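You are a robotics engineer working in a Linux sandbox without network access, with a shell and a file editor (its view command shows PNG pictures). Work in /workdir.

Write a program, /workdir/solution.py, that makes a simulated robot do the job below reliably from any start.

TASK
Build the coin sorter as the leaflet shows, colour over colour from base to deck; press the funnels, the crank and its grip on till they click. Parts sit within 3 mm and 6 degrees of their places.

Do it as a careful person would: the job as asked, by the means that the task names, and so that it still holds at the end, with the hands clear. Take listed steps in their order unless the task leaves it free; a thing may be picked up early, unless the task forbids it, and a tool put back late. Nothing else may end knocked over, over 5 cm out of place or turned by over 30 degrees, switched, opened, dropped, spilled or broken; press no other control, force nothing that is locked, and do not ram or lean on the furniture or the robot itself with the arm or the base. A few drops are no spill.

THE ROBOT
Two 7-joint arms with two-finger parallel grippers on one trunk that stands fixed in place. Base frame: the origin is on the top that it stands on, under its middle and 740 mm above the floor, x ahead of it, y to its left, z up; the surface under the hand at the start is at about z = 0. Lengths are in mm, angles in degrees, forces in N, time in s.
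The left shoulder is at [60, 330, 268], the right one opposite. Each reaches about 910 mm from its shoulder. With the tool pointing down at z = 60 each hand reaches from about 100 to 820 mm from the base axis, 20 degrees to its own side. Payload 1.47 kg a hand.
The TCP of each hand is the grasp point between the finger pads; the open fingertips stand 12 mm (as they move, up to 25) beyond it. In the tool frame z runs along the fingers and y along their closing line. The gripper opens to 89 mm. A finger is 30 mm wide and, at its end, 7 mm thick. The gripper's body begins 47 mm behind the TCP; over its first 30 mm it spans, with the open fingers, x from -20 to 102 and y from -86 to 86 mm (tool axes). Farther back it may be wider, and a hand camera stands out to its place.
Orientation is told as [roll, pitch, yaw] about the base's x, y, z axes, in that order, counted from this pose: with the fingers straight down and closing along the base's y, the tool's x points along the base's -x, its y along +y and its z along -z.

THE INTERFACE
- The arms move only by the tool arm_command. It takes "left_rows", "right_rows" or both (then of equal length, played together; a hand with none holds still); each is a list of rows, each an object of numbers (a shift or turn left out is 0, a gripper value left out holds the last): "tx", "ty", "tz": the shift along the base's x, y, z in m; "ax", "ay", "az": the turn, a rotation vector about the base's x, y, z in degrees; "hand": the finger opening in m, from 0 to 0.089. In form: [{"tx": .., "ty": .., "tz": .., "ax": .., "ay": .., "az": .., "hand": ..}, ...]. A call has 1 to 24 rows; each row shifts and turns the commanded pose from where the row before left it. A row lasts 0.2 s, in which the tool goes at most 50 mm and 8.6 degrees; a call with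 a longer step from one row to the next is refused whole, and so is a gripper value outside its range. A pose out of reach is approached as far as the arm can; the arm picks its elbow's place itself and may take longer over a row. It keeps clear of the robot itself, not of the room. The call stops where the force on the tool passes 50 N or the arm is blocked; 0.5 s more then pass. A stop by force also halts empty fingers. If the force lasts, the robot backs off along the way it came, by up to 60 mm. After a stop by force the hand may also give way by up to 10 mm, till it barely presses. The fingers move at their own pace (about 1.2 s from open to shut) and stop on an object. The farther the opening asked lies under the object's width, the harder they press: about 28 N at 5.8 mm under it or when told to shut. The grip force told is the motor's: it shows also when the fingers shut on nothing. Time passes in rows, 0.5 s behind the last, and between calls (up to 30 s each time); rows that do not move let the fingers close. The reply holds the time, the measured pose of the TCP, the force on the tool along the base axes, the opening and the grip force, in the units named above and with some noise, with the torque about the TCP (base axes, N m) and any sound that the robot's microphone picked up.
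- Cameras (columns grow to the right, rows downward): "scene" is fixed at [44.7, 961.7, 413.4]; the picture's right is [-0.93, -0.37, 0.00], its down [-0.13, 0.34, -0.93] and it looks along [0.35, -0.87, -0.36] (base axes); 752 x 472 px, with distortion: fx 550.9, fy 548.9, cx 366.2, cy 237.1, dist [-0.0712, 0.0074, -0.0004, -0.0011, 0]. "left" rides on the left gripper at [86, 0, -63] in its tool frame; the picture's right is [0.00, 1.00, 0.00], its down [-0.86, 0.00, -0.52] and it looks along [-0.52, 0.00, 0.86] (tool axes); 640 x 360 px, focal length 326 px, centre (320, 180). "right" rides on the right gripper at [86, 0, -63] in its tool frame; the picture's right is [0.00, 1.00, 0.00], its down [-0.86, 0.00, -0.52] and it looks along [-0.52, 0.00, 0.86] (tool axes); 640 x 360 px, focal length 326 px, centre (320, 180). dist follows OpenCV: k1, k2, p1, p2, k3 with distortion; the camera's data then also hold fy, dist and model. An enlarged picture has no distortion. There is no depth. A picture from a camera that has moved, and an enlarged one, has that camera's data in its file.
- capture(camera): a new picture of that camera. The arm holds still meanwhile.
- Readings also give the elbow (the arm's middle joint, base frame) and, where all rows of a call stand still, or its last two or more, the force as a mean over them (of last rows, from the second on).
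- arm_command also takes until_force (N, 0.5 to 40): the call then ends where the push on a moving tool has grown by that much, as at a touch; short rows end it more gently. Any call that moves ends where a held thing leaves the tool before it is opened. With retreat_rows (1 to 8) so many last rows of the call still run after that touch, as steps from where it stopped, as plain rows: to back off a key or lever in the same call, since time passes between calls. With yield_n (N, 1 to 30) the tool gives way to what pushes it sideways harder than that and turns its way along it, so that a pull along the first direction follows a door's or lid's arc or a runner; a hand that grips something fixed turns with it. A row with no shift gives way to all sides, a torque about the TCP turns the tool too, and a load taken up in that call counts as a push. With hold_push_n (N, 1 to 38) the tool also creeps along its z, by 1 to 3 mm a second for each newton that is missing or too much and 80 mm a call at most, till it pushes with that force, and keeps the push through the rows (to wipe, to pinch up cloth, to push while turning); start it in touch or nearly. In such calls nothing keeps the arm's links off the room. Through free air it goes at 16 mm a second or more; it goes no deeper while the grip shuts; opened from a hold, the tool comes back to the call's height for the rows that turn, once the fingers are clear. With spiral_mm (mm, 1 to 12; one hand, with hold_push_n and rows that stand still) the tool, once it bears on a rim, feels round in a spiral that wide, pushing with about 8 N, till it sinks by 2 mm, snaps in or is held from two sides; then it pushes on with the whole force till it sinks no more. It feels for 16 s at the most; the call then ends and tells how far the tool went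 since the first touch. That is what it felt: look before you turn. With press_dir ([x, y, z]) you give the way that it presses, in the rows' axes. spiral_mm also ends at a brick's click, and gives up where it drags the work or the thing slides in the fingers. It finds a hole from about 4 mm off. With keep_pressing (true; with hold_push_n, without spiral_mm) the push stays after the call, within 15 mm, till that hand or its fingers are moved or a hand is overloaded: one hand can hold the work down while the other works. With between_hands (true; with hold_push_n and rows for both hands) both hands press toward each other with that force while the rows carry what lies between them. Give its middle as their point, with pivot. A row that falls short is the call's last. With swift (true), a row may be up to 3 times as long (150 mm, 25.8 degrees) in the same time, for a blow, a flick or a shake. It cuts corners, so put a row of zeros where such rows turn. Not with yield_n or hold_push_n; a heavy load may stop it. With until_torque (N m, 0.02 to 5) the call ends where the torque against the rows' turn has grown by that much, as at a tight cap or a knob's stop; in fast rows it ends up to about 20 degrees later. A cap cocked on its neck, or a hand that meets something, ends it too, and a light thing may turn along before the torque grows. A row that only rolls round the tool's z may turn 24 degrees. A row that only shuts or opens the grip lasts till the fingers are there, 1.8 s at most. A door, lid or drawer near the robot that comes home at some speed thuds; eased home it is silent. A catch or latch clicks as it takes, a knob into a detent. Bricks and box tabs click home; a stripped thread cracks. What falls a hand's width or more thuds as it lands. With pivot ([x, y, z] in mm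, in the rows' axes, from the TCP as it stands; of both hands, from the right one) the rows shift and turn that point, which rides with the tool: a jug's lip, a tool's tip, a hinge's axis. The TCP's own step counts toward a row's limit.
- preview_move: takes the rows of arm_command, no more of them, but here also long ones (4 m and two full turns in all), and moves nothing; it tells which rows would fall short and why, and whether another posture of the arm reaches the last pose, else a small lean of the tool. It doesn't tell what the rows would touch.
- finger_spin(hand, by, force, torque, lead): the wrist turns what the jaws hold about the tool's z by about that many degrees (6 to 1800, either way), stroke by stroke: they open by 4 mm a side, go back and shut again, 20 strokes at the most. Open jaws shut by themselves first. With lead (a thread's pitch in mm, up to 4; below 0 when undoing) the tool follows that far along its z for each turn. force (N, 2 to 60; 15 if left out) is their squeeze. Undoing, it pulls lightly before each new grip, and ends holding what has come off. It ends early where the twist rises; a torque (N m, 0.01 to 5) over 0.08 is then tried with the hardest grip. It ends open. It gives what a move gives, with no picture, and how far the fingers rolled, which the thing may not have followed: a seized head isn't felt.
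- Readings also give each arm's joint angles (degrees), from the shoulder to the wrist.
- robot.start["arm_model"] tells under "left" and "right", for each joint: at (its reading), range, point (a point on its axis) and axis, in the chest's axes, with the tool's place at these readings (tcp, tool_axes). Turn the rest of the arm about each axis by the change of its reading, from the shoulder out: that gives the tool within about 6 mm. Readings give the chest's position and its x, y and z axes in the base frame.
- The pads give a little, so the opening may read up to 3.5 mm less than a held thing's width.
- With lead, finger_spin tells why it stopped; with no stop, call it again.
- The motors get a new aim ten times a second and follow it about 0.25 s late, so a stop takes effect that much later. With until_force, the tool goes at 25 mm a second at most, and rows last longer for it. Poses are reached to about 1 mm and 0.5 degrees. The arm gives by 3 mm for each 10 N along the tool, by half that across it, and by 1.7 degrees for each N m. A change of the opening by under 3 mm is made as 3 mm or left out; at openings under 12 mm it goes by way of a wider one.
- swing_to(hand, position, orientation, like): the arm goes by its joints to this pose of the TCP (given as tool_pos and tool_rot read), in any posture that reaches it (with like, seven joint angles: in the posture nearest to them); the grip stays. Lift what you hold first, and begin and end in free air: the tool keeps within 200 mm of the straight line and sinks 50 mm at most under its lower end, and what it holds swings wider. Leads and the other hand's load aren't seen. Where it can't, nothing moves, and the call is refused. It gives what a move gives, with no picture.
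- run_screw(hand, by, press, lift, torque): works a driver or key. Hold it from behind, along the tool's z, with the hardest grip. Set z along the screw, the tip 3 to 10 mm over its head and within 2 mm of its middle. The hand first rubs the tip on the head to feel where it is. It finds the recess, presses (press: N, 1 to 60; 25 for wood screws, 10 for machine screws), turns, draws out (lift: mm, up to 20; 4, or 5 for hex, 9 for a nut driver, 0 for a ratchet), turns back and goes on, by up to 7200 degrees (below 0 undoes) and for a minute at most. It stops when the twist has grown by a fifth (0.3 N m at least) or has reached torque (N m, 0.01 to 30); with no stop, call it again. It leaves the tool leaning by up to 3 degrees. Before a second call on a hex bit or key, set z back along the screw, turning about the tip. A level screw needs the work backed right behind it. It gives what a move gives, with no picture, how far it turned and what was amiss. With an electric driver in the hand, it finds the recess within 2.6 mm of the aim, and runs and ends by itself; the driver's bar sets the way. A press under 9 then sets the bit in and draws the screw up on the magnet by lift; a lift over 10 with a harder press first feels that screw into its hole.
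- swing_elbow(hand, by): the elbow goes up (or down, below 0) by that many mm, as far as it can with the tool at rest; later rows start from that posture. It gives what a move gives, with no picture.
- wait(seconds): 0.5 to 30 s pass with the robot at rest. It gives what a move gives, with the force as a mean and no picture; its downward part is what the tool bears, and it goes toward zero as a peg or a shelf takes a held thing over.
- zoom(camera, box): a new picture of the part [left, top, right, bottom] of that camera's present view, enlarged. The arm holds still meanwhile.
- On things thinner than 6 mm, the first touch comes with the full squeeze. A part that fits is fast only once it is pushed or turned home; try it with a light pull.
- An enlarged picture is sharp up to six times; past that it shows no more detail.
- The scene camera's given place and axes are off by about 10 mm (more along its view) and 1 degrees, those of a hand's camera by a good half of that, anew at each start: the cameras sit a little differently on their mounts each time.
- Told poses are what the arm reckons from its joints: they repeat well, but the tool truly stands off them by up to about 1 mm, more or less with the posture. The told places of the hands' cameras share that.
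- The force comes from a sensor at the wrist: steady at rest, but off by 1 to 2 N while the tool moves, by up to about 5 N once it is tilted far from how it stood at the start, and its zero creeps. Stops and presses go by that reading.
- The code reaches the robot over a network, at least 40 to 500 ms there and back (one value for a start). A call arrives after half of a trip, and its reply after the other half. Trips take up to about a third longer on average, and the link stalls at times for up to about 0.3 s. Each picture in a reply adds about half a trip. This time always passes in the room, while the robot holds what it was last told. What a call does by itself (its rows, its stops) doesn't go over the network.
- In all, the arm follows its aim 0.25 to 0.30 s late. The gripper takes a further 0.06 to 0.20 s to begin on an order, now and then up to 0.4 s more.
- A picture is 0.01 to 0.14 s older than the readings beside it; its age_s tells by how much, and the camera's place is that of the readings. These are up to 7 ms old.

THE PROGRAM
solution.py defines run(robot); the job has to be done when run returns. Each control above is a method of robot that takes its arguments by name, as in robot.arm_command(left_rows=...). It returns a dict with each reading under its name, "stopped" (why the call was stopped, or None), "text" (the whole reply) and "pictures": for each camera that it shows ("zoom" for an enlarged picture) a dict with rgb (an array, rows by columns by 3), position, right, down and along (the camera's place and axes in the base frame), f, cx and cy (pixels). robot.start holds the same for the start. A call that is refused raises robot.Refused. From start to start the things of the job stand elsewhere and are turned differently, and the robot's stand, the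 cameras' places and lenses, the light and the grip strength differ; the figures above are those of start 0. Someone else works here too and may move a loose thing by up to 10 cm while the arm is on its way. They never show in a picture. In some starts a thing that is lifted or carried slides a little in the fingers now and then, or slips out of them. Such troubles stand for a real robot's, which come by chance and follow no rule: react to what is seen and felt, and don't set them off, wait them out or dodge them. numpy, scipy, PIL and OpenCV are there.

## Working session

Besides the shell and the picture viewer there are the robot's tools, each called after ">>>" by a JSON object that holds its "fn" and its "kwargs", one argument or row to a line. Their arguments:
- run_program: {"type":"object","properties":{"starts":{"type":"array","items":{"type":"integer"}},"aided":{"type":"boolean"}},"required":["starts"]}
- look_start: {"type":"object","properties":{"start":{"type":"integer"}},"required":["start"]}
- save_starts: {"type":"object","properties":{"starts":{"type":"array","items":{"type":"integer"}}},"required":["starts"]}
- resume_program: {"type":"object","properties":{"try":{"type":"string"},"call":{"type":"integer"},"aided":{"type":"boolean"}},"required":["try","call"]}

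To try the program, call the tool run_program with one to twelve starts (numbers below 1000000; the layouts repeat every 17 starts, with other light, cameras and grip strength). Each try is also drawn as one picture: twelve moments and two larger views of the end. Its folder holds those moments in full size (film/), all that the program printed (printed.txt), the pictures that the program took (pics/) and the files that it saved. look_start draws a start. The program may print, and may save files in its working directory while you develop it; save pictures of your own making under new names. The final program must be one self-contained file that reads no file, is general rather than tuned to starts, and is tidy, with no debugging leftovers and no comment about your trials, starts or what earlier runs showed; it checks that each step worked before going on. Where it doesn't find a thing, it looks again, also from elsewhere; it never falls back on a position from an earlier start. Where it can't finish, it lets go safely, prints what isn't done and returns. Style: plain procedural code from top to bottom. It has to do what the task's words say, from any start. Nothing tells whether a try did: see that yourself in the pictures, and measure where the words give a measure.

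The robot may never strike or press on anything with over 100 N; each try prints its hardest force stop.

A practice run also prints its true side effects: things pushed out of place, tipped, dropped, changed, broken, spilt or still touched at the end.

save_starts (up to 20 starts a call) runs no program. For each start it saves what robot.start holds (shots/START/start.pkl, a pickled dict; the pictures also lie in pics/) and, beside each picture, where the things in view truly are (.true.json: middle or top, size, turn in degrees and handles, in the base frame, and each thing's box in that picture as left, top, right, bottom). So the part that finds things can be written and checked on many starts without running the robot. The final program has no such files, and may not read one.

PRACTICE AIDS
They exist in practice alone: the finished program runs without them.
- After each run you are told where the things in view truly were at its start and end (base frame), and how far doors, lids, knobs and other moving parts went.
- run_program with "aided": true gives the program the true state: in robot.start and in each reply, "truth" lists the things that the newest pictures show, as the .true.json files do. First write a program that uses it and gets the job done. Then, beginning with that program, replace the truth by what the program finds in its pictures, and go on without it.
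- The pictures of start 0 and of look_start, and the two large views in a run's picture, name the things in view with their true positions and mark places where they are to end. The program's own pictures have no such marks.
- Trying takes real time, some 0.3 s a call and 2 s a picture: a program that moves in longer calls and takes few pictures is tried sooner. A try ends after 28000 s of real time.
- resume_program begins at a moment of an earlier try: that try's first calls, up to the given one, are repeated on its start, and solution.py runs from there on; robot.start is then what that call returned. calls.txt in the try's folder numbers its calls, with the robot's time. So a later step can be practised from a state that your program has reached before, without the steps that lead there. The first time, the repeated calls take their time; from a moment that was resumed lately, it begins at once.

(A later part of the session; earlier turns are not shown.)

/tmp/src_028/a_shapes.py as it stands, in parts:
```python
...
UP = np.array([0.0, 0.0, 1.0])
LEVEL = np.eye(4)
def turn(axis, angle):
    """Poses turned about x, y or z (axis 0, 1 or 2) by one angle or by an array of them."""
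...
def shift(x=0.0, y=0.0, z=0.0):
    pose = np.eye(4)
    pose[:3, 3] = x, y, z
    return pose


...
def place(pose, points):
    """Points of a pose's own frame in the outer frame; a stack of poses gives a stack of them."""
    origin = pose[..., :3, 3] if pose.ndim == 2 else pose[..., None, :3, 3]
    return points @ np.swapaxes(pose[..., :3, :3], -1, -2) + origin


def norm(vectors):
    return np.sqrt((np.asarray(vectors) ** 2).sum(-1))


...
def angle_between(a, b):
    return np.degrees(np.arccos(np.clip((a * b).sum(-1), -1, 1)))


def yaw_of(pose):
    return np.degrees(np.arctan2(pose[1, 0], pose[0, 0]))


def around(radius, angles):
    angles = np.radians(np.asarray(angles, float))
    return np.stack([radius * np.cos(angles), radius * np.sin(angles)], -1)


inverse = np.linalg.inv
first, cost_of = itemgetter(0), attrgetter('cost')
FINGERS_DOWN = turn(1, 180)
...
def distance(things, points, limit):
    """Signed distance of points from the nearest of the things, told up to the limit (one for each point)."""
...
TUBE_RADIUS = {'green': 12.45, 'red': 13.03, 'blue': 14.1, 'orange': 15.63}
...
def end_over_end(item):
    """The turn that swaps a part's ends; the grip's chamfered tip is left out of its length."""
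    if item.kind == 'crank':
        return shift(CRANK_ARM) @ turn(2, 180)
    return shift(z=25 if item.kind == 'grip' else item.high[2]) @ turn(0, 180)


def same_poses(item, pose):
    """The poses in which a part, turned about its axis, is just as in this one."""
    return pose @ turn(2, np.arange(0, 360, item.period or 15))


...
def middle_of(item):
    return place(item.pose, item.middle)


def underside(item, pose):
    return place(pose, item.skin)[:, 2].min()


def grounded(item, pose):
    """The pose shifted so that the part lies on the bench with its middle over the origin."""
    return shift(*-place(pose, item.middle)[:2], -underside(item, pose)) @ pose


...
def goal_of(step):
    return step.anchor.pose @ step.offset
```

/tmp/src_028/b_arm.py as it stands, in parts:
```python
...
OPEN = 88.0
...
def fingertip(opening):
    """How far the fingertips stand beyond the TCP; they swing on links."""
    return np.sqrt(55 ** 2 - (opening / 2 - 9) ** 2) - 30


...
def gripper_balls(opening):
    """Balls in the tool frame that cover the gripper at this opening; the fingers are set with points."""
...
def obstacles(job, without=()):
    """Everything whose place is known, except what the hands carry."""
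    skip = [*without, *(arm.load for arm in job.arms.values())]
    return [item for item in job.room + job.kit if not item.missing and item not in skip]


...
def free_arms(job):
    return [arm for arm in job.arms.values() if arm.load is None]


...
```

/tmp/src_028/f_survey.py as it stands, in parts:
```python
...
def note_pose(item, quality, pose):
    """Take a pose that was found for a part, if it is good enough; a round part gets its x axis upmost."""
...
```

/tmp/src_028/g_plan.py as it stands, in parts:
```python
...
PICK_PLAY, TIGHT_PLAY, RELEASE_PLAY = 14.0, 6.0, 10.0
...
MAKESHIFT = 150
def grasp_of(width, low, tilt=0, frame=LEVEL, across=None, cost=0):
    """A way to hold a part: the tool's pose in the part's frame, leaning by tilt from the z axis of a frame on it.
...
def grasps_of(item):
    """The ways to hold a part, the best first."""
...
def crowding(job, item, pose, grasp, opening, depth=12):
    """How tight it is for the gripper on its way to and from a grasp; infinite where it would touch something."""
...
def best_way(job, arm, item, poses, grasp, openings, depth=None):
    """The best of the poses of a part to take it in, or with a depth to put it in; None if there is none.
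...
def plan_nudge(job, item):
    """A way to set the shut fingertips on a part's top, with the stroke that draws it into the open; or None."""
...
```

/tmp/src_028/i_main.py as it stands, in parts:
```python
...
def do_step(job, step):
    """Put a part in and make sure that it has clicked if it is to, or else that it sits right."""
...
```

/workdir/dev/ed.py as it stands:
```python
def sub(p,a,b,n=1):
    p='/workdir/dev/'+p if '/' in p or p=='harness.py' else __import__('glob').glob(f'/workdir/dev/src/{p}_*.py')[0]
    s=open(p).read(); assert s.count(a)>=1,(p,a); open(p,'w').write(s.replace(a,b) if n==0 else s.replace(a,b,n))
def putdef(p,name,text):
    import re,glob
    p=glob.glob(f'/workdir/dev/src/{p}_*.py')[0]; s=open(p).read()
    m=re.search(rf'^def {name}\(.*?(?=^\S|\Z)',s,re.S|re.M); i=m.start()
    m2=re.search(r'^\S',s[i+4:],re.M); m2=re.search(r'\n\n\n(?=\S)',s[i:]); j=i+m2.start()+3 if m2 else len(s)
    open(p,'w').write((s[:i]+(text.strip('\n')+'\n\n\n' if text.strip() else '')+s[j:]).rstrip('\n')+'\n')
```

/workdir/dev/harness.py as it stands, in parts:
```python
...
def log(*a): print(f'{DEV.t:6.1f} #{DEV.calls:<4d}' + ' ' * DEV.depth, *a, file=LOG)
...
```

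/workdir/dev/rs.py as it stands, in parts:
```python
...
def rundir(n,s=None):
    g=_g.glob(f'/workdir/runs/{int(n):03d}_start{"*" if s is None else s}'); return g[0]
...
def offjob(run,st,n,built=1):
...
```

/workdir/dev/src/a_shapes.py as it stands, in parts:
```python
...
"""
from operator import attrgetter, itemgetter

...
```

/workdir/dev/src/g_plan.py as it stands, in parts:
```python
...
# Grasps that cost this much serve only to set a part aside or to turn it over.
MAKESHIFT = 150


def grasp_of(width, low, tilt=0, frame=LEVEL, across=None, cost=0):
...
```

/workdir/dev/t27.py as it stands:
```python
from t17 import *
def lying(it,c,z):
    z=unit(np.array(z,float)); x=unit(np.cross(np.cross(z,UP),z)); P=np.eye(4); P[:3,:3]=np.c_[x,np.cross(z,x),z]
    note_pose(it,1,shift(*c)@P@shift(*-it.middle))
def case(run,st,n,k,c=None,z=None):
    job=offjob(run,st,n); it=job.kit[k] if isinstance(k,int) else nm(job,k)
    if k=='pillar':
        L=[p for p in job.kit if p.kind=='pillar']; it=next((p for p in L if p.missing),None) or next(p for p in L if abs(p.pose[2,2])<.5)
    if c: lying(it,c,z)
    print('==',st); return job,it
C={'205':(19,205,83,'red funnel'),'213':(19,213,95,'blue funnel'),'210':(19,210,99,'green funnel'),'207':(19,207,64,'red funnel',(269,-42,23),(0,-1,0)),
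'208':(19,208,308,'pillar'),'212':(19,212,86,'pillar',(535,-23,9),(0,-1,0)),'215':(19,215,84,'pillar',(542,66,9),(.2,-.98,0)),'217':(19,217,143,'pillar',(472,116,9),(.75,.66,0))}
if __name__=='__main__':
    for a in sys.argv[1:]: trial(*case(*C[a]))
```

View /tmp/v.png

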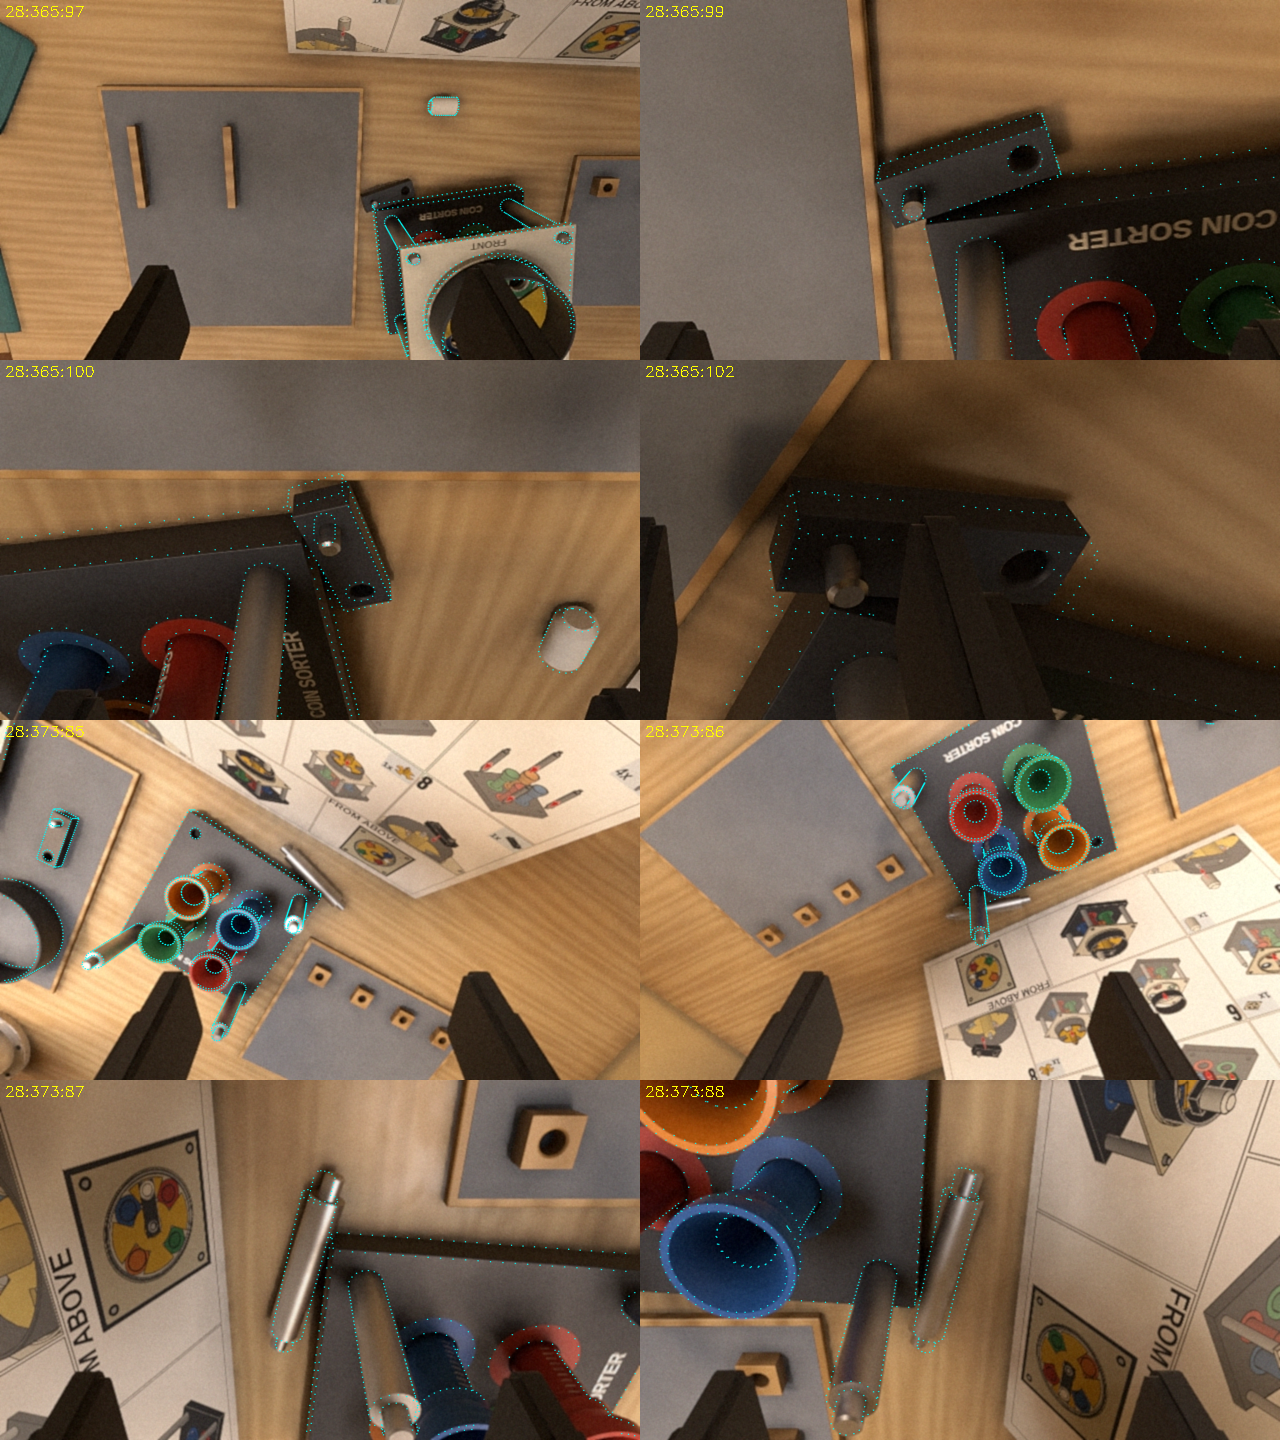

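```bash
cd /workdir/runs; python - <<'P'
import glob,re
for f in sorted(glob.glob('0[12][0-9]_start*/log.txt')):
    if int(f[:3]) not in (16,17,18,19,27,28): continue
    L=open(f).read().split('\n'); base=None; last=None
    for i,l in enumerate(L):
        m=re.search(r'calibrate \w+ = None [\d.]+ (<.*?>)',l)
        if m: base=m.group(1)
        if ' follow ' in l: last=l
        if 'left the tool' in l or 'has slipped out' in l and 'do_step' in l:
            who=re.search(r'follow (.*?) shot.*?(<\[.*?\])',last)
            nxt=next((x for x in L[i:i+60] if re.search(r'inspect '+who.group(1)+' = True',x) or re.search('fell_into_place '+who.group(1)+' = True',x)),'')
            p=re.search(r'<.*>',nxt)
            print(f[:-8],re.sub(r'\s+',' ',f"{who.group(1)} from {who.group(2)} {'swing' if 'swing' in l else 'rows'} dt {float(l.split('#')[0])-float(last.split('#')[0]):.0f} -> {p.group(0) if p else nxt[-40:]} base {base[:14]}"))
P
cat ../dev/probe2.py; cat ../dev/drops.py; cat ../dev/t37.py
```

```text
016_start5 green funnel from <[419.2 16.4 67.2] rows dt 29 -> base <[380.9 35. 
016_start5 green funnel from <[418.7 16.4 65.8] rows dt 29 -> base <[380.9 35. 
016_start5 green funnel from <[418.1 15.8 65.7] rows dt 27 -> base <[380.9 35. 
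016_start5 pillar from <[ 407.3 -270.7 8.1] rows dt 9 -> <[ 241.5 -230.8 16.4] z[ 96 -29 0] a-16.9> base <[380.9 35. 
017_start107 red tube from <[ 461.4 -214.9 0. ] rows dt 14 -> base <[381. 35.5 
017_start107 blue tube from <[ 349.9 -263.6 7.8] rows dt 10 -> <[ 351.7 -264.8 7.1] z[ 0 0 100] a5.5> base <[381. 35.5 
017_start107 pillar from <[ 408.3 -270.8 7.7] rows dt 18 -> <[508.9 414.1 9. ] z[ 0 -100 0] a89.9> base <[381. 35.5 
017_start110 star wheel from <[213.9 532. 8.3] swing dt 14 -> <[268.1 485.4 8.3] z[ 0 0 100] a-2.7> base <[298.4 145.1 
017_start111 orange tube from <[ 346.4 -120.4 8.6] rows dt 9 -> <[ 351.3 -121. 7.7] z[ 0 0 100] a2.0> base <[282.3 140.2 
017_start111 deck from <[429.9 484.2 20.6] swing dt 11 -> <[434.7 448.1 20.1] z[ 0 0 100] a-82.4> base <[282.3 140.2 
017_start112 crank from <[451.7 372.2 7.7] rows dt 10 -> <[452.1 374.1 8. ] z[ 0 0 100] a-106.5> base <[286.8 136.1 
018_start102 grip from <[477.6 37.2 10.9] swing dt 11 -> <[537.3 269.6 10.5] z[ 13 -99 0] a97.3> base <[344.2 90.5 
018_start102 deck from <[429.9 434.7 20.8] rows dt 9 -> <[428.6 434.8 19.4] z[ 0 0 100] a-89.1> base <[344.2 90.5 
018_start111 orange tube from <[ 346.7 -120. 8. ] swing dt 12 -> <[262.5 176.6 36. ] z[-24 -97 0] a-103.6> base <[282.3 139.9 
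019_start204 grip from <[478. 36.2 11.6] rows dt 8 -> <[454.2 29.8 10.8] z[97 23 0] a-166.5> base <[345.4 89.4 
019_start210 grip from <[516.8 201.4 11.3] swing dt 16 -> <[567.5 192.9 11. ] z[-61 -79 0] a-127.7> base <[344.4 133.2 
027_start346 grip from <[516.5 199.4 11.3] swing dt 22 -> <[ 229.7 -449.2 12.2] z[74 67 0] a-137.8> base <[344.1 133.2 
027_start346 pillar from <[ 406.4 -234.1 8.9] swing dt 13 -> <[481.4 83.2 9.1] z[21 98 0] a78.0> base <[344.1 133.2 
027_start354 star wheel from <[227.2 501.3 8.5] swing dt 13 -> <[348.1 473.5 14.8] z[-4 11 99] a66.0> base <[429.3 127.1 
028_start364 grip from <[520.6 218.4 19.1] rows dt 10 -> <[521.6 217.6 18.7] z[ -7 100 0] a94.0> base <[423.1 30.5 
028_start365 crank from <[383.9 325. 7.2] rows dt 10 -> <[399.6 213.7 16.8] z[ -2 12 -99] a107.9> base <[298.6 146.3 
028_start367 red tube from <[ 458.7 -126.3 0. ] rows dt 19 -> #224 fell_into_place red tube = True base <[285.2 136.1 
028_start369 star wheel from <[203.3 451.3 8.3] swing dt 14 -> <[352.2 393.1 14.7] z[-9 -6 99] a15.2> base <[356.2 125.7 
028_start369 crank from <[429.8 336.7 7.7] swing dt 15 -> <[424.6 270.5 7.2] z[ -1 -13 99] a-95.6> base <[356.2 125.7 
028_start370 green funnel from <[ 275.7 -196.3 9. ] swing dt 13 -> <[ 307.6 -116.7 8.1] z[ 0 0 100] a11.2> base <[290.1 93.6 
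028_start372 green funnel from <[333.1 -18.6 8.8] rows dt 10 -> <[329.9 -22.9 7.7] z[ 0 0 100] a-0.7> base <[351.3 133.5 
028_start373 orange tube from <[ 322.1 -115.5 7.8] swing dt 11 -> <[366.9 -47.2 8.1] z[ 0 0 100] a-6.0> base <[414.9 115.6 
028_start373 pillar from <[ 406. -233.4 7.9] swing dt 13 -> <[499.8 -16.7 9. ] z[28 96 0] a-106.0> base <[414.9 115.6 
import pickle
CASES=[('left',[80,-35,-13,163,-40,87,145],[[85,-31,-15,150,-42,91,-42]]),('left',[40,9,14,123,34,81,-141],[[38,-10,25,138,-21,89,-30]]),
 ('right',[44,22,-6,123,-3,6,82],[[50,12,-14,147,-72,-54,24]]),('right',[-47,-14,56,128,-77,-23,18],[[-62,-19,86,145,-24,-2,18]])]
def run(robot):
    start=pickle.load(open('/workdir/shots/0/start.pkl','rb'))
    job=Record(robot=robot,readings=dict(robot.start),sounds='',arms={n:make_arm(start,n) for n in HANDS})
    name,_,GOALS=min(CASES,key=lambda c:np.abs(joints_of(job,job.arms[c[0]])-c[1]).max())
    arm=job.arms[name]; arm.aim=tool_of(job,arm); print(joints_of(job,arm),arm.aim[:3,3])
    for goal in GOALS:
        goal=np.array(goal,float); q=joints_of(job,arm)
        legs = int((np.abs(goal - q) / LONGEST_LEG).max()) + 1
        for joints in np.linspace(q, goal, legs + 1)[1:]:
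            n=DEV.calls; ok=swing_leg(job,arm,joints); print(joints.round(),ok,DEV.calls-n,joints_of(job,arm).round(),tool_of(job,arm)[:3,3].round())
# ---- dev only: let parts fall on purpose, to exercise the recoveries
import os
SEED = int(''.join(c for c in os.getcwd().split('start')[-1] if c.isdigit()) or 0) if 'start' in os.getcwd() else int(time.time() * 1000) % 100000
RNG = np.random.default_rng(SEED)
DROP = Record(done=set(), swing=False)
KINDS = [('tube', 'funnel'), ('funnel', 'pillar'), ('pillar', 'deck', 'hopper ring', 'star wheel', 'crank', 'grip')][SEED % 3]
log('drops', SEED, KINDS)
def fall(job, arm, goal, stride):
    rows = [dict(r) for r in rows_between(arm.aim, goal, stride)]
    rows[max(0, len(rows) - 3)]['hand'] = min(88, arm.width + 16) / 1000
    order(job, 'arm_command', **{arm.name + '_rows': rows + [{}] * 3}); arm.aim = goal
    log('INJECTED DROP', arm.load.name, brief(arm.load.pose)); set_fingers(job, arm, 0)
    raise Setback(f'(test drop of the {arm.load.name})')
_take = take
def take(job, item, plan):
    k = job.kit.index(item); DROP.swing = False
    if item.kind in KINDS and k not in DROP.done and RNG.random() < 0.45:
        DROP.done.add(k)
        if RNG.random() < 0.4:
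            close_on(job, item, plan); arm = plan.arm
            must_move(job, arm, shift(z=20) @ arm.aim, stride=5)
            fall(job, arm, shift(z=RNG.uniform(70, 115)) @ arm.aim, 20)
        DROP.swing = True
    _take(job, item, plan)
_travel = travel
def travel(job, arm, goal):
    if arm.load is None or not DROP.swing: return _travel(job, arm, goal)
    DROP.swing = False; park(job, other_arm(job, arm)); swings = plan_swings(job, arm, goal)
    if not swings: return _travel(job, arm, goal)
    a, b = joints_of(job, arm), swings[0]; f = RNG.uniform(0.03, 0.7); q = a + f * (b - a)
    g = min(1, f + 20 / np.abs(b - a).max())
    _travel(job, arm, q); end = link_poses(arm, a + g * (b - a))[6]
    fall(job, arm, end, max(norm((end - arm.aim)[:3, 3]) / 3.2, 5).clip(0, 45) if norm((end - arm.aim)[:3, 3]) > 16 else 5)
from t27 import *
for a in ('212','215'):
    job,it=case(*C[a])
    for k in range(4):
        t=time.time(); w=plan_nudge(job,it); print(w and (round(w.cost),w.arm.name,w.stroke.round(),(w.pose@w.grasp)[:3,3].round()),f'{time.time()-t:.0f}s',flush=True)
        if not w: break
        it.pose=shift(*w.stroke/2)@it.pose
        if trial(job,it): break
```

```bash
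cd /workdir/dev; cat t27.py | head -30; cat t17.py | head -30; cat > mc.py <<'P'
from rs import *
import re
ST=[358,359,361,362,364,365,367,368,369,370,372,373]
_J={}
def basejob(st):
    if st not in _J:
        L=open(f'{rundir(28,st)}/log.txt').read(); n=int(re.search(r'> do_step.*?follow [a-z ]+ shot(\d+)',L,re.S).group(1))
        job=offjob(28,st,n); _J[st]=job,[p.pose for p in job.kit]
    job,poses=_J[st]
    for p,q in zip(job.kit,poses): p.pose=q; p.missing=q is None
    return job
def sample_case(seed):
    r=np.random.default_rng(seed); st=ST[seed%12]; job=basejob(st)
    k=int(r.choice([0,1,2,3,4,5,6,7,8,9,10,11,15,15,16,16])); step=job.steps[k]; it=step.item
    for s in job.steps[:k]: s.item.pose=goal_of(s); s.item.missing=False
    job.built=[job.kit[0]]+[s.item for s in job.steps[:k]]
    mode=r.choice(['beside','on','origin'],p=[.5,.3,.2]); base=job.kit[0]; origin=middle_of(it)
    things=[t for t in obstacles(job,[it]) if t.name!='bounds']
    rests={'tube':turn(0,[90]),'pillar':turn(0,[90]),'funnel':turn(0,[0,105,105,180]),'grip':turn(0,[90,90,90,0,180]),'crank':[it.rests[0],*it.rests]}[it.kind]
    for _ in range(2000):
        pose=grounded(it,turn(2,r.uniform(0,360))@rests[r.integers(len(rests))])
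        if mode=='beside':
            if it.kind in('tube','pillar') and r.random()<.6: pose=grounded(it,turn(2,yaw_of(base.pose)+90*r.integers(4)+r.normal(0,6))@rests[0])
            pose=shift(*place(base.pose,np.r_[r.uniform(-170,170,2),0]))@pose
            d=distance([base],place(pose,it.skin),50.).min()
            if not 0<d<(6 if seed%2 else 25): continue
        elif mode=='on':
            top=21 if k<13 else 113+4.5*(r.random()<.6)
            pose=shift(*place(base.pose,np.r_[r.uniform(-80,80,2),0])[:2],top+.3)@pose
        else: pose=shift(*(origin[:2]+r.normal(0,35,2)),8.2)@pose
        if distance(things,place(pose,it.skin)+.5*UP,5.).min()>0: break
    else: return None
    it.missing=True; note_pose(it,1,pose); job.shunned=[]
    return job,step,f'{seed} st{st} {it.name}#{k} {mode} at {(inverse(base.pose)@shift(*middle_of(it)))[:3,3].round()} w{middle_of(it)[:2].round()} z{it.pose[:3,2].round(1)}'
def can_take(job,item):
    poses=same_poses(item,item.pose)
    if item.two_ended: poses=np.concatenate([poses,poses@end_over_end(item)])
    for g in grasps_of(item):
        for arm in job.arms.values():
            w=best_way(job,arm,item,poses,g.pose,(g.width+PICK_PLAY,g.width+TIGHT_PLAY))
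            if w: return g.cost+.1
    return 0
if __name__=='__main__':
    for seed in eval(sys.argv[1]):
        c=sample_case(seed)
        if c is None: continue
        job,step,text=c; it=step.item; t=time.time(); out=''
        for k in range(4):
            g=can_take(job,it)
            if g: out+=f' TAKE{g:.0f}'; break
            w=k<3 and plan_nudge(job,it)
            if not w: out+=' FAIL'; break
            gain=getattr(w,'moved',w.stroke/2); it.pose=shift(*gain)@it.pose; out+=f' push{norm(gain):.0f}'
        print(text,out,f'{time.time()-t:.0f}s',flush=True)
P
export OMP_NUM_THREADS=1; (timeout 560 python mc.py "range(0,240,2)" > /tmp/mc_a0.txt 2>&1 &) ; timeout 560 python mc.py "range(1,240,2)" > /tmp/mc_a1.txt 2>&1; cat /tmp/mc_a?.txt | wc -l; cat /tmp/mc_a?.txt | grep -c push;  cat /tmp/mc_a?.txt | grep FAIL
```

```text
from t17 import *
def lying(it,c,z):
    z=unit(np.array(z,float)); x=unit(np.cross(np.cross(z,UP),z)); P=np.eye(4); P[:3,:3]=np.c_[x,np.cross(z,x),z]
    note_pose(it,1,shift(*c)@P@shift(*-it.middle))
def case(run,st,n,k,c=None,z=None):
    job=offjob(run,st,n); it=job.kit[k] if isinstance(k,int) else nm(job,k)
    if k=='pillar':
        L=[p for p in job.kit if p.kind=='pillar']; it=next((p for p in L if p.missing),None) or next(p for p in L if abs(p.pose[2,2])<.5)
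    if c: lying(it,c,z)
    print('==',st); return job,it
C={'205':(19,205,83,'red funnel'),'213':(19,213,95,'blue funnel'),'210':(19,210,99,'green funnel'),'207':(19,207,64,'red funnel',(269,-42,23),(0,-1,0)),
'208':(19,208,308,'pillar'),'212':(19,212,86,'pillar',(535,-23,9),(0,-1,0)),'215':(19,215,84,'pillar',(542,66,9),(.2,-.98,0)),'217':(19,217,143,'pillar',(472,116,9),(.75,.66,0))}
if __name__=='__main__':
    for a in sys.argv[1:]: trial(*case(*C[a]))
from rs import *
def show(p): return p and (round(p.cost),p.arm.name,(p.pose@p.grasp)[:3,2].round(1),p.width,'cam',place(p.grasp,CAMERA[:3,3]).round())
def trial(job,it,depth=0):
    step=next(s for s in job.steps if s.item is it); t=time.time()
    p=plan_ahead(job,step,it.pose); print('  '*depth,it.name,middle_of(it).round(),it.pose[:3,2].round(1),'direct',show(p),f'{time.time()-t:.0f}s',flush=True)
    if p or depth>2: return bool(p)
    r=plan_aside(job,step)
    if r:
        p,goals=r
        w=best_way(job,p.arm,it,goals,p.grasp,[p.width+10],0); print('  '*depth,' aside',len(goals),show(p),f'{time.time()-t:.0f}s'); old=it.pose
        note_pose(it,1,w.pose); ok=trial(job,it,depth+1); it.pose=old; return ok
    print('  '*depth,' NO ASIDE',f'{time.time()-t:.0f}s')
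def nm(job,n): return next(p for p in job.kit if p.name==n)
240
20
4 st364 pillar#11 on at [-67.  17.  30.] w[355.  43.] z[-0.1 -1.   0. ]  FAIL 3s
10 st372 crank#15 beside at [-119.    4.    7.] w[471. 130.] z[-0.1  0.2 -1. ]  FAIL 0s
84 st358 pillar#10 origin at [-63. 280.  17.] w[ 403. -231.] z[-1.  0.  0.]  FAIL 1s
96 st358 crank#15 on at [  5.  30. 129.] w[287.   1.] z[ 0.3 -1.   0. ]  FAIL 0s
110 st361 pillar#9 on at [  0. -42.  30.] w[245. 144.] z[-1.   0.2  0. ]  FAIL 3s
140 st369 pillar#10 on at [-75. -14.  30.] w[346. 201.] z[-1.   0.3  0. ]  FAIL 3s
178 st372 pillar#8 beside at [  -3. -109.    9.] w[354. 243.] z[ 1.  -0.1  0. ]  push9 FAIL 3s
182 st361 crank#15 beside at [-99.  89.  11.] w[388. 225.] z[-0.6 -0.8  0. ]  FAIL 0s
218 st361 pillar#9 on at [-47. -61.  30.] w[233. 193.] z[1.  0.1 0. ]  FAIL 3s
232 st364 pillar#10 on at [73. -3. 30.] w[496.  32.] z[-0.5  0.9  0. ]  FAIL 3s
29 st365 grip#16 on at [ -1. -36. 132.] w[335. 151.] z[-0. -0. -1.]  FAIL 7s
33 st370 grip#16 on at [  3. -41. 132.] w[249.  98.] z[-0. -0. -1.]  FAIL 7s
41 st365 pillar#10 on at [ 42. -55.  30.] w[346. 197.] z[ 0.4 -0.9  0. ]  FAIL 3s
45 st370 grip#16 on at [ 27.  20. 132.] w[306.  63.] z[0. 0. 1.]  FAIL 9s
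73 st359 crank#15 beside at [-60. 104.  11.] w[439. 218.] z[1.  0.1 0. ]  FAIL 0s
87 st362 pillar#9 on at [-72. -16.  30.] w[417. -30.] z[ 1. -0.  0.]  FAIL 3s
89 st365 crank#15 on at [-32.  63. 129.] w[241. 105.] z[ 0.2 -1.   0. ]  FAIL 0s
99 st362 grip#16 on at [-17. -37. 128.] w[421.  28.] z[ 1. -0.  0.]  FAIL 6s
115 st368 pillar#10 on at [-11. -56.  30.] w[315. 147.] z[ 1.  -0.2  0. ]  FAIL 3s
169 st359 grip#16 on at [-14. -33. 132.] w[309. 154.] z[0. 0. 1.]  FAIL 9s
171 st362 crank#15 on at [ 74.  63. 124.] w[300.  89.] z[-0.6 -0.8  0. ]  push13 FAIL 1s
175 st368 pillar#11 on at [-63.  28.  30.] w[390. 210.] z[ 1. -0.  0.]  FAIL 3s
177 st370 pillar#11 beside at [-102. -105.    9.] w[202. 210.] z[0.1 1.  0. ]  push5 FAIL 2s
225 st370 crank#15 beside at [125.   1.   7.] w[272. -30.] z[ 0.1 -0.2 -1. ]  push13 push13 push13 FAIL 5s
```

```bash
cd /workdir/dev; cat > /tmp/e2.py <<'P'
import sys; sys.path.insert(0,'/workdir/dev')
from ed import *
putdef('g','grasps_of','''def crank_grasps():
    """The crank is held by its sides at the hole; as makeshifts by an end, by its faces, or from end to end."""
    grasps = [grasp_of(22, 2.5, tilt, frame) for tilt in SLIGHT for frame in shift(3) @ turn(2, (0, 180))]
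    for roll in (0, 90, 180, 270):
        width, low = (12, -6) if roll % 180 else (22, -3.5)
        ends = [shift(x, 0, 6) @ turn(0, roll) @ turn(2, (0, 180)) for x in (-9, 53)[:2 - (width == 12)]]
        grasps += [grasp_of(width, low, tilt, frame, 12, MAKESHIFT + roll / 9) for frame in np.concatenate(ends)
                   for tilt in (0, 25, -25, 50, -50)]
    return grasps + [grasp_of(66, low, tilt, frame, 9, MAKESHIFT) for low, roll in ((-4, 0), (0, 180))
                     for tilt in ASLANT[:4] for frame in shift(22, 0, 6) @ turn(0, roll) @ turn(2, (90, 270))]


def round_grasps(item):
    """A round part is held across its upper end; as makeshifts across its lower end, by a tip, or from end to end."""
    low, low_aslant, low_inverted = {'tube': (38, 28, 22), 'funnel': (13, 7, 16.3), 'pillar': (74, 62, 40),
                                     'grip': (8, 2.5, 0)}[item.kind]
    width, length, across = 2 * item.high[1], item.high[2], min(item.high[1] - 2.5, 12)
    grasps = [grasp_of(width, low - abs(tilt) / 6, tilt) for tilt in (0, 15, -15, 30, -30)]
    grasps += [grasp_of(width, low_aslant, tilt, across=across) for tilt in ASLANT]
    if item.kind == 'funnel':
        # Upside down, it is taken by its collar.
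        width, across = 2 * (TUBE_RADIUS[item.colour] + 3.2), 17
    else:
        tip = {'tube': 46, 'pillar': 83, 'grip': 12}[item.kind]
        grasps += [grasp_of(width, tip, tilt, frame, across, MAKESHIFT + 30) for tilt in (0, 25, -25, *ASLANT)
                   for frame in (LEVEL, end_over_end(item))[:2 - item.two_ended]]
    grasps += [grasp_of(width, low_inverted, tilt, end_over_end(item), across, MAKESHIFT) for tilt in ASLANT]
    if length < OPEN:
        endways = shift(*item.middle) @ turn(2, 90) @ turn(0, 90)
        grasps += [grasp_of(length, low, tilt, endways, 7, MAKESHIFT + 3 * (low + 7))
                   for low in (-7, -1) for tilt in (5, -5, 30, -30)]
    return grasps


def grasps_of(item):
    """The ways to hold a part, the best first."""
    if item.kind == 'deck':
        grasps = [grasp_of(12, 9, tilt, frame) for tilt in SLIGHT for frame in turn(2, range(0, 360, 30))]
    elif item.kind == 'hopper ring':
        grasps = [grasp_of(5, 14, tilt, frame) for tilt in SLIGHT for frame in shift(60.6) @ turn(2, (90, 270))]
    elif item.kind == 'star wheel':
        grasps = [grasp_of(26, 22, tilt, frame) for tilt in SLIGHT for frame in turn(2, (0, 30, 60))]
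    else:
        grasps = crank_grasps() if item.kind == 'crank' else round_grasps(item)
    return sorted(grasps, key=cost_of)
''')
sub('g','MAKESHIFT = 150\n','MAKESHIFT = 150\nSLIGHT, ASLANT = (0, 20, -20), (45, -45, 60, -60, 75, -75, 90, -90)\n')
putdef('g','plan_nudge','''def best_stroke(job, item, direction):
    """The stroke in this direction that brings a part best into the open, and how much it gains."""
    things, skin = obstacles(job, [item]), place(item.pose, item.skin[::len(item.skin) // 80 + 1])
    strokes = np.arange(0, 121, 10)[:, None] * direction
    points = skin + strokes[:, None]
    low, high = (points * (1, 1, 0) + (skin[:, 2].min() + rise) * UP for rise in (14, 90))
    tightness = (np.exp(-distance(things, low, 50.0) / 12) + np.exp(-distance(things, high, 100.0) / 30)).mean(1)
    gains = 300 * (tightness[0] - tightness) - norm(strokes) / 3
    gains *= np.cumprod(distance(things, points + 3 * UP, 0.0).min(1) > -2.5)
    return strokes[gains.argmax()], gains.max()


def plan_push(job, item):
    """A way to set the shut fingertips behind a part, with the stroke that pushes it into the open; or None."""
    skin, middle, balls = place(item.pose, item.skin), middle_of(item), gripper_balls(0)
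    axis = item.pose[:3, 0 if item.kind == 'crank' else 2]
    slants = [LEVEL] + [turn(2, side) @ turn(1, lean) @ turn(2, -side)
                        for lean in (20, 40) for side in range(0, 360, 45)]
    options, ways = [], []
    for heading in np.degrees(np.arctan2(axis[1], axis[0])) + np.arange(0, 360, 30):
        direction = np.r_[around(1, heading), 0]
        stroke, gain = best_stroke(job, item, direction)
        for slant, roll in ((slant, roll) for slant in slants for roll in range(0, 360, 90) if gain > 10):
            tool = turn(2, heading) @ slant @ turn(2, roll) @ FINGERS_DOWN @ shift(z=-fingertip(0))
            tips = place(tool, balls[balls[:, 3] == 0, :3])
            lowest = tips[:, 2].min()
            behind = ((middle - skin) @ direction).max() + (tips[tips[:, 2] < lowest + 15] @ direction).max() + 4
            tool = shift(*(middle - behind * direction)[:2], skin[:, 2].min() + 4 - lowest) @ tool
            grasp = inverse(item.pose) @ tool
            cost = sum(crowding(job, item, shift(*share * stroke) @ item.pose, grasp, 0) for share in (0, 0.5, 1))
            options.append((cost / 3 - gain + angle_between(tool[:3, 2], -UP) / 2, grasp, stroke))
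    for cost, grasp, stroke in sorted((option for option in options if np.isfinite(option[0])), key=first)[:40]:
        for arm in free_arms(job):
            way, onward = (best_way(job, arm, item, [shift(*step) @ item.pose], grasp, [0])
                           for step in (0 * stroke, stroke))
            if way and onward:
                way.cost, way.stroke = cost + max(way.cost, onward.cost) / 2, stroke
                ways.append(way)
    return min(ways, key=cost_of, default=None)
''')
P
python /tmp/e2.py; sed -i 's/plan_nudge(job,it)/plan_push(job,it)/; s/gain=getattr(w,.moved.,w.stroke\/2)/gain=w.stroke/' mc.py; cat /tmp/mc_a?.txt | grep "FAIL\|push" | cut -d' ' -f1 | sort -n | tr '\n' ',' > /tmp/hard.txt; cat /tmp/hard.txt; export OMP_NUM_THREADS=1; (timeout 560 python mc.py "[$(cat /tmp/hard.txt)][::2]" > /tmp/mc_b0.txt 2>&1 &) ; timeout 560 python mc.py "[$(cat /tmp/hard.txt)][1::2]" > /tmp/mc_b1.txt 2>&1; sleep 20; cat /tmp/mc_b?.txt
```

```text
0,3,4,10,25,29,33,41,45,53,73,75,84,87,89,96,99,100,103,110,115,128,140,145,151,152,164,169,171,175,177,178,182,192,193,215,218,225,226,232,0 st358 crank#15 beside at [-128.   58.   11.] w[423.  -1.] z[0.5 0.9 0. ]  TAKE180 0s
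4 st364 pillar#11 on at [-67.  17.  30.] w[355.  43.] z[-0.1 -1.   0. ]  push120 TAKE36 9s
25 st359 pillar#8 beside at [-109.  -77.    9.] w[253. 242.] z[0.9 0.5 0. ]  TAKE228 1s
33 st370 grip#16 on at [  3. -41. 132.] w[249.  98.] z[-0. -0. -1.]  FAIL 17s
45 st370 grip#16 on at [ 27.  20. 132.] w[306.  63.] z[0. 0. 1.]  FAIL 19s
73 st359 crank#15 beside at [-60. 104.  11.] w[439. 218.] z[1.  0.1 0. ]  push120 TAKE160 5s
84 st358 pillar#10 origin at [-63. 280.  17.] w[ 403. -231.] z[-1.  0.  0.]  TAKE228 1s
89 st365 crank#15 on at [-32.  63. 129.] w[241. 105.] z[ 0.2 -1.   0. ]  push120 TAKE0 6s
99 st362 grip#16 on at [-17. -37. 128.] w[421.  28.] z[ 1. -0.  0.]  FAIL 17s
103 st368 pillar#8 beside at [103. -11.   9.] w[375.  41.] z[-1.  -0.2  0. ]  FAIL 5s
115 st368 pillar#10 on at [-11. -56.  30.] w[315. 147.] z[ 1.  -0.2  0. ]  TAKE213 3s
140 st369 pillar#10 on at [-75. -14.  30.] w[346. 201.] z[-1.   0.3  0. ]  FAIL 9s
151 st368 pillar#11 beside at [  14. -106.    9.] w[269. 115.] z[-0.1  1.   0. ]  FAIL 5s
164 st369 pillar#8 beside at [ -35. -105.    9.] w[254. 166.] z[-0. -1.  0.]  FAIL 4s
171 st362 crank#15 on at [ 74.  63. 124.] w[300.  89.] z[-0.6 -0.8  0. ]  TAKE170 0s
177 st370 pillar#11 beside at [-102. -105.    9.] w[202. 210.] z[0.1 1.  0. ]  FAIL 4s
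182 st361 crank#15 beside at [-99.  89.  11.] w[388. 225.] z[-0.6 -0.8  0. ]  FAIL 4s
193 st359 pillar#10 beside at [-81. 105.   9.] w[437. 239.] z[-0.1  1.   0. ]  TAKE228 1s
218 st361 pillar#9 on at [-47. -61.  30.] w[233. 193.] z[1.  0.1 0. ]  TAKE213 3s
226 st372 grip#16 on at [-42. -72. 124.] w[393. 206.] z[-0.  1.  0.]  TAKE200 5s
3 st362 crank#15 beside at [ 88. 129.  11.] w[233.  84.] z[-0.4 -0.9  0. ]  push70 TAKE160 10s
10 st372 crank#15 beside at [-119.    4.    7.] w[471. 130.] z[-0.1  0.2 -1. ]  push120 TAKE190 5s
29 st365 grip#16 on at [ -1. -36. 132.] w[335. 151.] z[-0. -0. -1.]  FAIL 16s
41 st365 pillar#10 on at [ 42. -55.  30.] w[346. 197.] z[ 0.4 -0.9  0. ]  FAIL 6s
53 st365 crank#15 on at [ 62.  79. 129.] w[211. 196.] z[0.6 0.8 0. ]  TAKE160 0s
75 st362 pillar#10 beside at [ -9. 107.   9.] w[281.  -3.] z[-0.3  1.   0. ]  push120 TAKE48 8s
87 st362 pillar#9 on at [-72. -16.  30.] w[417. -30.] z[ 1. -0.  0.]  push110 TAKE48 9s
96 st358 crank#15 on at [  5.  30. 129.] w[287.   1.] z[ 0.3 -1.   0. ]  push120 TAKE16 6s
100 st364 crank#15 on at [ 76.  15. 125.] w[498.  51.] z[ 0.  -0.2 -1. ]  push120 TAKE170 7s
110 st361 pillar#9 on at [  0. -42.  30.] w[245. 144.] z[-1.   0.2  0. ]  TAKE213 3s
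128 st369 pillar#11 beside at [-52. 109.   9.] w[468. 172.] z[-0.1  1.   0. ]  FAIL 4s
145 st359 pillar#8 beside at [  46. -104.    9.] w[247.  85.] z[-0.1  1.   0. ]  push120 TAKE48 5s
152 st369 pillar#10 beside at [ 19. 110.   9.] w[465. 100.] z[0.1 1.  0. ]  push120 TAKE48 5s
169 st359 grip#16 on at [-14. -33. 132.] w[309. 154.] z[0. 0. 1.]  FAIL 20s
175 st368 pillar#11 on at [-63.  28.  30.] w[390. 210.] z[ 1. -0.  0.]  TAKE240 3s
178 st372 pillar#8 beside at [  -3. -109.    9.] w[354. 243.] z[ 1.  -0.1  0. ]  FAIL 4s
192 st358 crank#15 on at [ 65.  79. 125.] w[238. -59.] z[-0.1 -0.2 -1. ]  TAKE170 0s
215 st373 crank#15 beside at [   9. -126.   11.] w[289. 116.] z[0.6 0.8 0. ]  TAKE160 0s
225 st370 crank#15 beside at [125.   1.   7.] w[272. -30.] z[ 0.1 -0.2 -1. ]  TAKE190 0s
232 st364 pillar#10 on at [73. -3. 30.] w[496.  32.] z[-0.5  0.9  0. ]  push80 TAKE48 9s
```

```bash
cd /workdir/dev; cat > /tmp/e3.py <<'P'
import sys; sys.path.insert(0,'/workdir/dev')
from ed import *
putdef('g','best_stroke','''def best_stroke(job, item, direction):
    """The stroke in this direction that best brings a part into the open, and its gain; none goes over a ledge."""
    things, skin = obstacles(job, [item]), place(item.pose, item.skin[::len(item.skin) // 80 + 1])
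    strokes, ground = np.arange(0, 111, 10)[:, None] * direction, underside(item, item.pose)
    points = skin + strokes[:, None]
    shadows = points * (1, 1, 0) + ground * UP
    tightness = sum(np.exp(-distance(things, shadows + rise * UP, 100.0) / reach).mean(1)
                    for rise, reach in ((14, 12), (90, 30)))
    passable = distance(things, points + 3 * UP, 0.0).min(1) > -2.5
    borne = (ground < 15) | ((distance(things, shadows, 8.0) < 7).mean(1) > 0.7)
    gains = (300 * (tightness[0] - tightness) - norm(strokes) / 2) * np.cumprod(passable & borne)
    return strokes[gains.argmax()], gains.max()


def pushing_poses(item, heading):
    """Poses of the tool in which the shut fingertips stand just behind a part, to push it this way."""
    ahead, balls = turn(2, heading), gripper_balls(0)
    skin = place(inverse(ahead) @ item.pose, item.skin)
    slants = [turn(2, side) @ turn(1, lean) @ turn(2, -side) for lean in (20, 40) for side in range(0, 360, 45)]
    for slant, roll, aside in product([LEVEL] + slants, range(0, 360, 90), (0, -5, 5)):
        tool = slant @ turn(2, roll) @ FINGERS_DOWN @ shift(z=-fingertip(0))
        tips = place(tool, balls[balls[:, 3] == 0, :3])
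        tips = tips[tips[:, 2] < tips[:, 2].min() + 15]
        yield ahead @ shift(skin[:, 0].min() - tips[:, 0].max() - 4, (skin[:, 1].min() + skin[:, 1].max()) / 2 + aside,
                            skin[:, 2].min() - tips[:, 2].min() + 4) @ tool, abs(aside)
''')
putdef('g','plan_push','''def plan_push(job, item):
    """A way to set the fingertips behind a part, with the stroke that pushes it into the open; or None."""
    axis = item.pose[:3, 0 if item.kind == 'crank' else 2]
    options, ways = [], []
    for heading in np.degrees(np.arctan2(axis[1], axis[0])) + np.arange(0, 360, 30):
        stroke, gain = best_stroke(job, item, np.r_[around(1, heading), 0])
        passed = [shift(*share * stroke) @ item.pose for share in np.linspace(0, 1, 5)]
        for tool, aside in pushing_poses(item, heading) if gain > 8 else ():
            grasp, cost = inverse(item.pose) @ tool, 3 * aside + angle_between(tool[:3, 2], -UP) / 2 - gain
            for pose in passed:
                cost += crowding(job, item, pose, grasp, 0) / 5 if np.isfinite(cost) else 0
            options.append((cost, grasp, stroke))
    for cost, grasp, stroke in sorted((option for option in options if np.isfinite(option[0])), key=first)[:60]:
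        for arm in free_arms(job):
            way = best_way(job, arm, item, [item.pose], grasp, [0])
            onward = way and best_way(job, arm, item, [shift(*stroke) @ item.pose], grasp, [0])
            if onward:
                way.cost, way.stroke = cost + max(way.cost, onward.cost) / 2, stroke
                ways.append(way)
    return min(ways, key=cost_of, default=None)
''')
sub('a','from operator import','from itertools import product\nfrom operator import')
sub('g','''        grasps += [grasp_of(width, tip, tilt, frame, across, MAKESHIFT + 30) for tilt in (0, 25, -25, *ASLANT)
                   for frame in (LEVEL, end_over_end(item))[:2 - item.two_ended]]
''','''        for end in (LEVEL, end_over_end(item))[:2 - item.two_ended]:
            grasps += [grasp_of(width, tip, tilt, end, across, MAKESHIFT + 30) for tilt in (25, -25, *ASLANT)]
            grasps += [grasp_of(width, tip, 0, end @ shift(x), cost=MAKESHIFT + 30) for x in (-8, 0, 8)]
''')
P
python /tmp/e3.py; export OMP_NUM_THREADS=1; (timeout 560 python mc.py "[$(cat /tmp/hard.txt)][::2]" > /tmp/mc_b0.txt 2>&1 &) ; timeout 560 python mc.py "[$(cat /tmp/hard.txt)][1::2]" > /tmp/mc_b1.txt 2>&1; sleep 20; cat /tmp/mc_b?.txt | grep "push\|FAIL\|rror"
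```

```text
4 st364 pillar#11 on at [-67.  17.  30.] w[355.  43.] z[-0.1 -1.   0. ]  push50 TAKE36 8s
45 st370 grip#16 on at [ 27.  20. 132.] w[306.  63.] z[0. 0. 1.]  FAIL 18s
73 st359 crank#15 beside at [-60. 104.  11.] w[439. 218.] z[1.  0.1 0. ]  push110 TAKE160 5s
89 st365 crank#15 on at [-32.  63. 129.] w[241. 105.] z[ 0.2 -1.   0. ]  FAIL 1s
99 st362 grip#16 on at [-17. -37. 128.] w[421.  28.] z[ 1. -0.  0.]  FAIL 15s
103 st368 pillar#8 beside at [103. -11.   9.] w[375.  41.] z[-1.  -0.2  0. ]  push110 TAKE60 5s
140 st369 pillar#10 on at [-75. -14.  30.] w[346. 201.] z[-1.   0.3  0. ]  FAIL 7s
151 st368 pillar#11 beside at [  14. -106.    9.] w[269. 115.] z[-0.1  1.   0. ]  push110 TAKE48 5s
164 st369 pillar#8 beside at [ -35. -105.    9.] w[254. 166.] z[-0. -1.  0.]  FAIL 3s
177 st370 pillar#11 beside at [-102. -105.    9.] w[202. 210.] z[0.1 1.  0. ]  FAIL 4s
182 st361 crank#15 beside at [-99.  89.  11.] w[388. 225.] z[-0.6 -0.8  0. ]  FAIL 4s
3 st362 crank#15 beside at [ 88. 129.  11.] w[233.  84.] z[-0.4 -0.9  0. ]  push60 TAKE198 11s
10 st372 crank#15 beside at [-119.    4.    7.] w[471. 130.] z[-0.1  0.2 -1. ]  push110 TAKE190 5s
41 st365 pillar#10 on at [ 42. -55.  30.] w[346. 197.] z[ 0.4 -0.9  0. ]  push30 TAKE48 7s
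75 st362 pillar#10 beside at [ -9. 107.   9.] w[281.  -3.] z[-0.3  1.   0. ]  push110 TAKE48 9s
87 st362 pillar#9 on at [-72. -16.  30.] w[417. -30.] z[ 1. -0.  0.]  push90 TAKE36 7s
96 st358 crank#15 on at [  5.  30. 129.] w[287.   1.] z[ 0.3 -1.   0. ]  FAIL 3s
100 st364 crank#15 on at [ 76.  15. 125.] w[498.  51.] z[ 0.  -0.2 -1. ]  push60 TAKE170 6s
128 st369 pillar#11 beside at [-52. 109.   9.] w[468. 172.] z[-0.1  1.   0. ]  FAIL 3s
145 st359 pillar#8 beside at [  46. -104.    9.] w[247.  85.] z[-0.1  1.   0. ]  push110 TAKE48 6s
152 st369 pillar#10 beside at [ 19. 110.   9.] w[465. 100.] z[0.1 1.  0. ]  FAIL 3s
178 st372 pillar#8 beside at [  -3. -109.    9.] w[354. 243.] z[ 1.  -0.1  0. ]  FAIL 4s
232 st364 pillar#10 on at [73. -3. 30.] w[496.  32.] z[-0.5  0.9  0. ]  FAIL 7s
```

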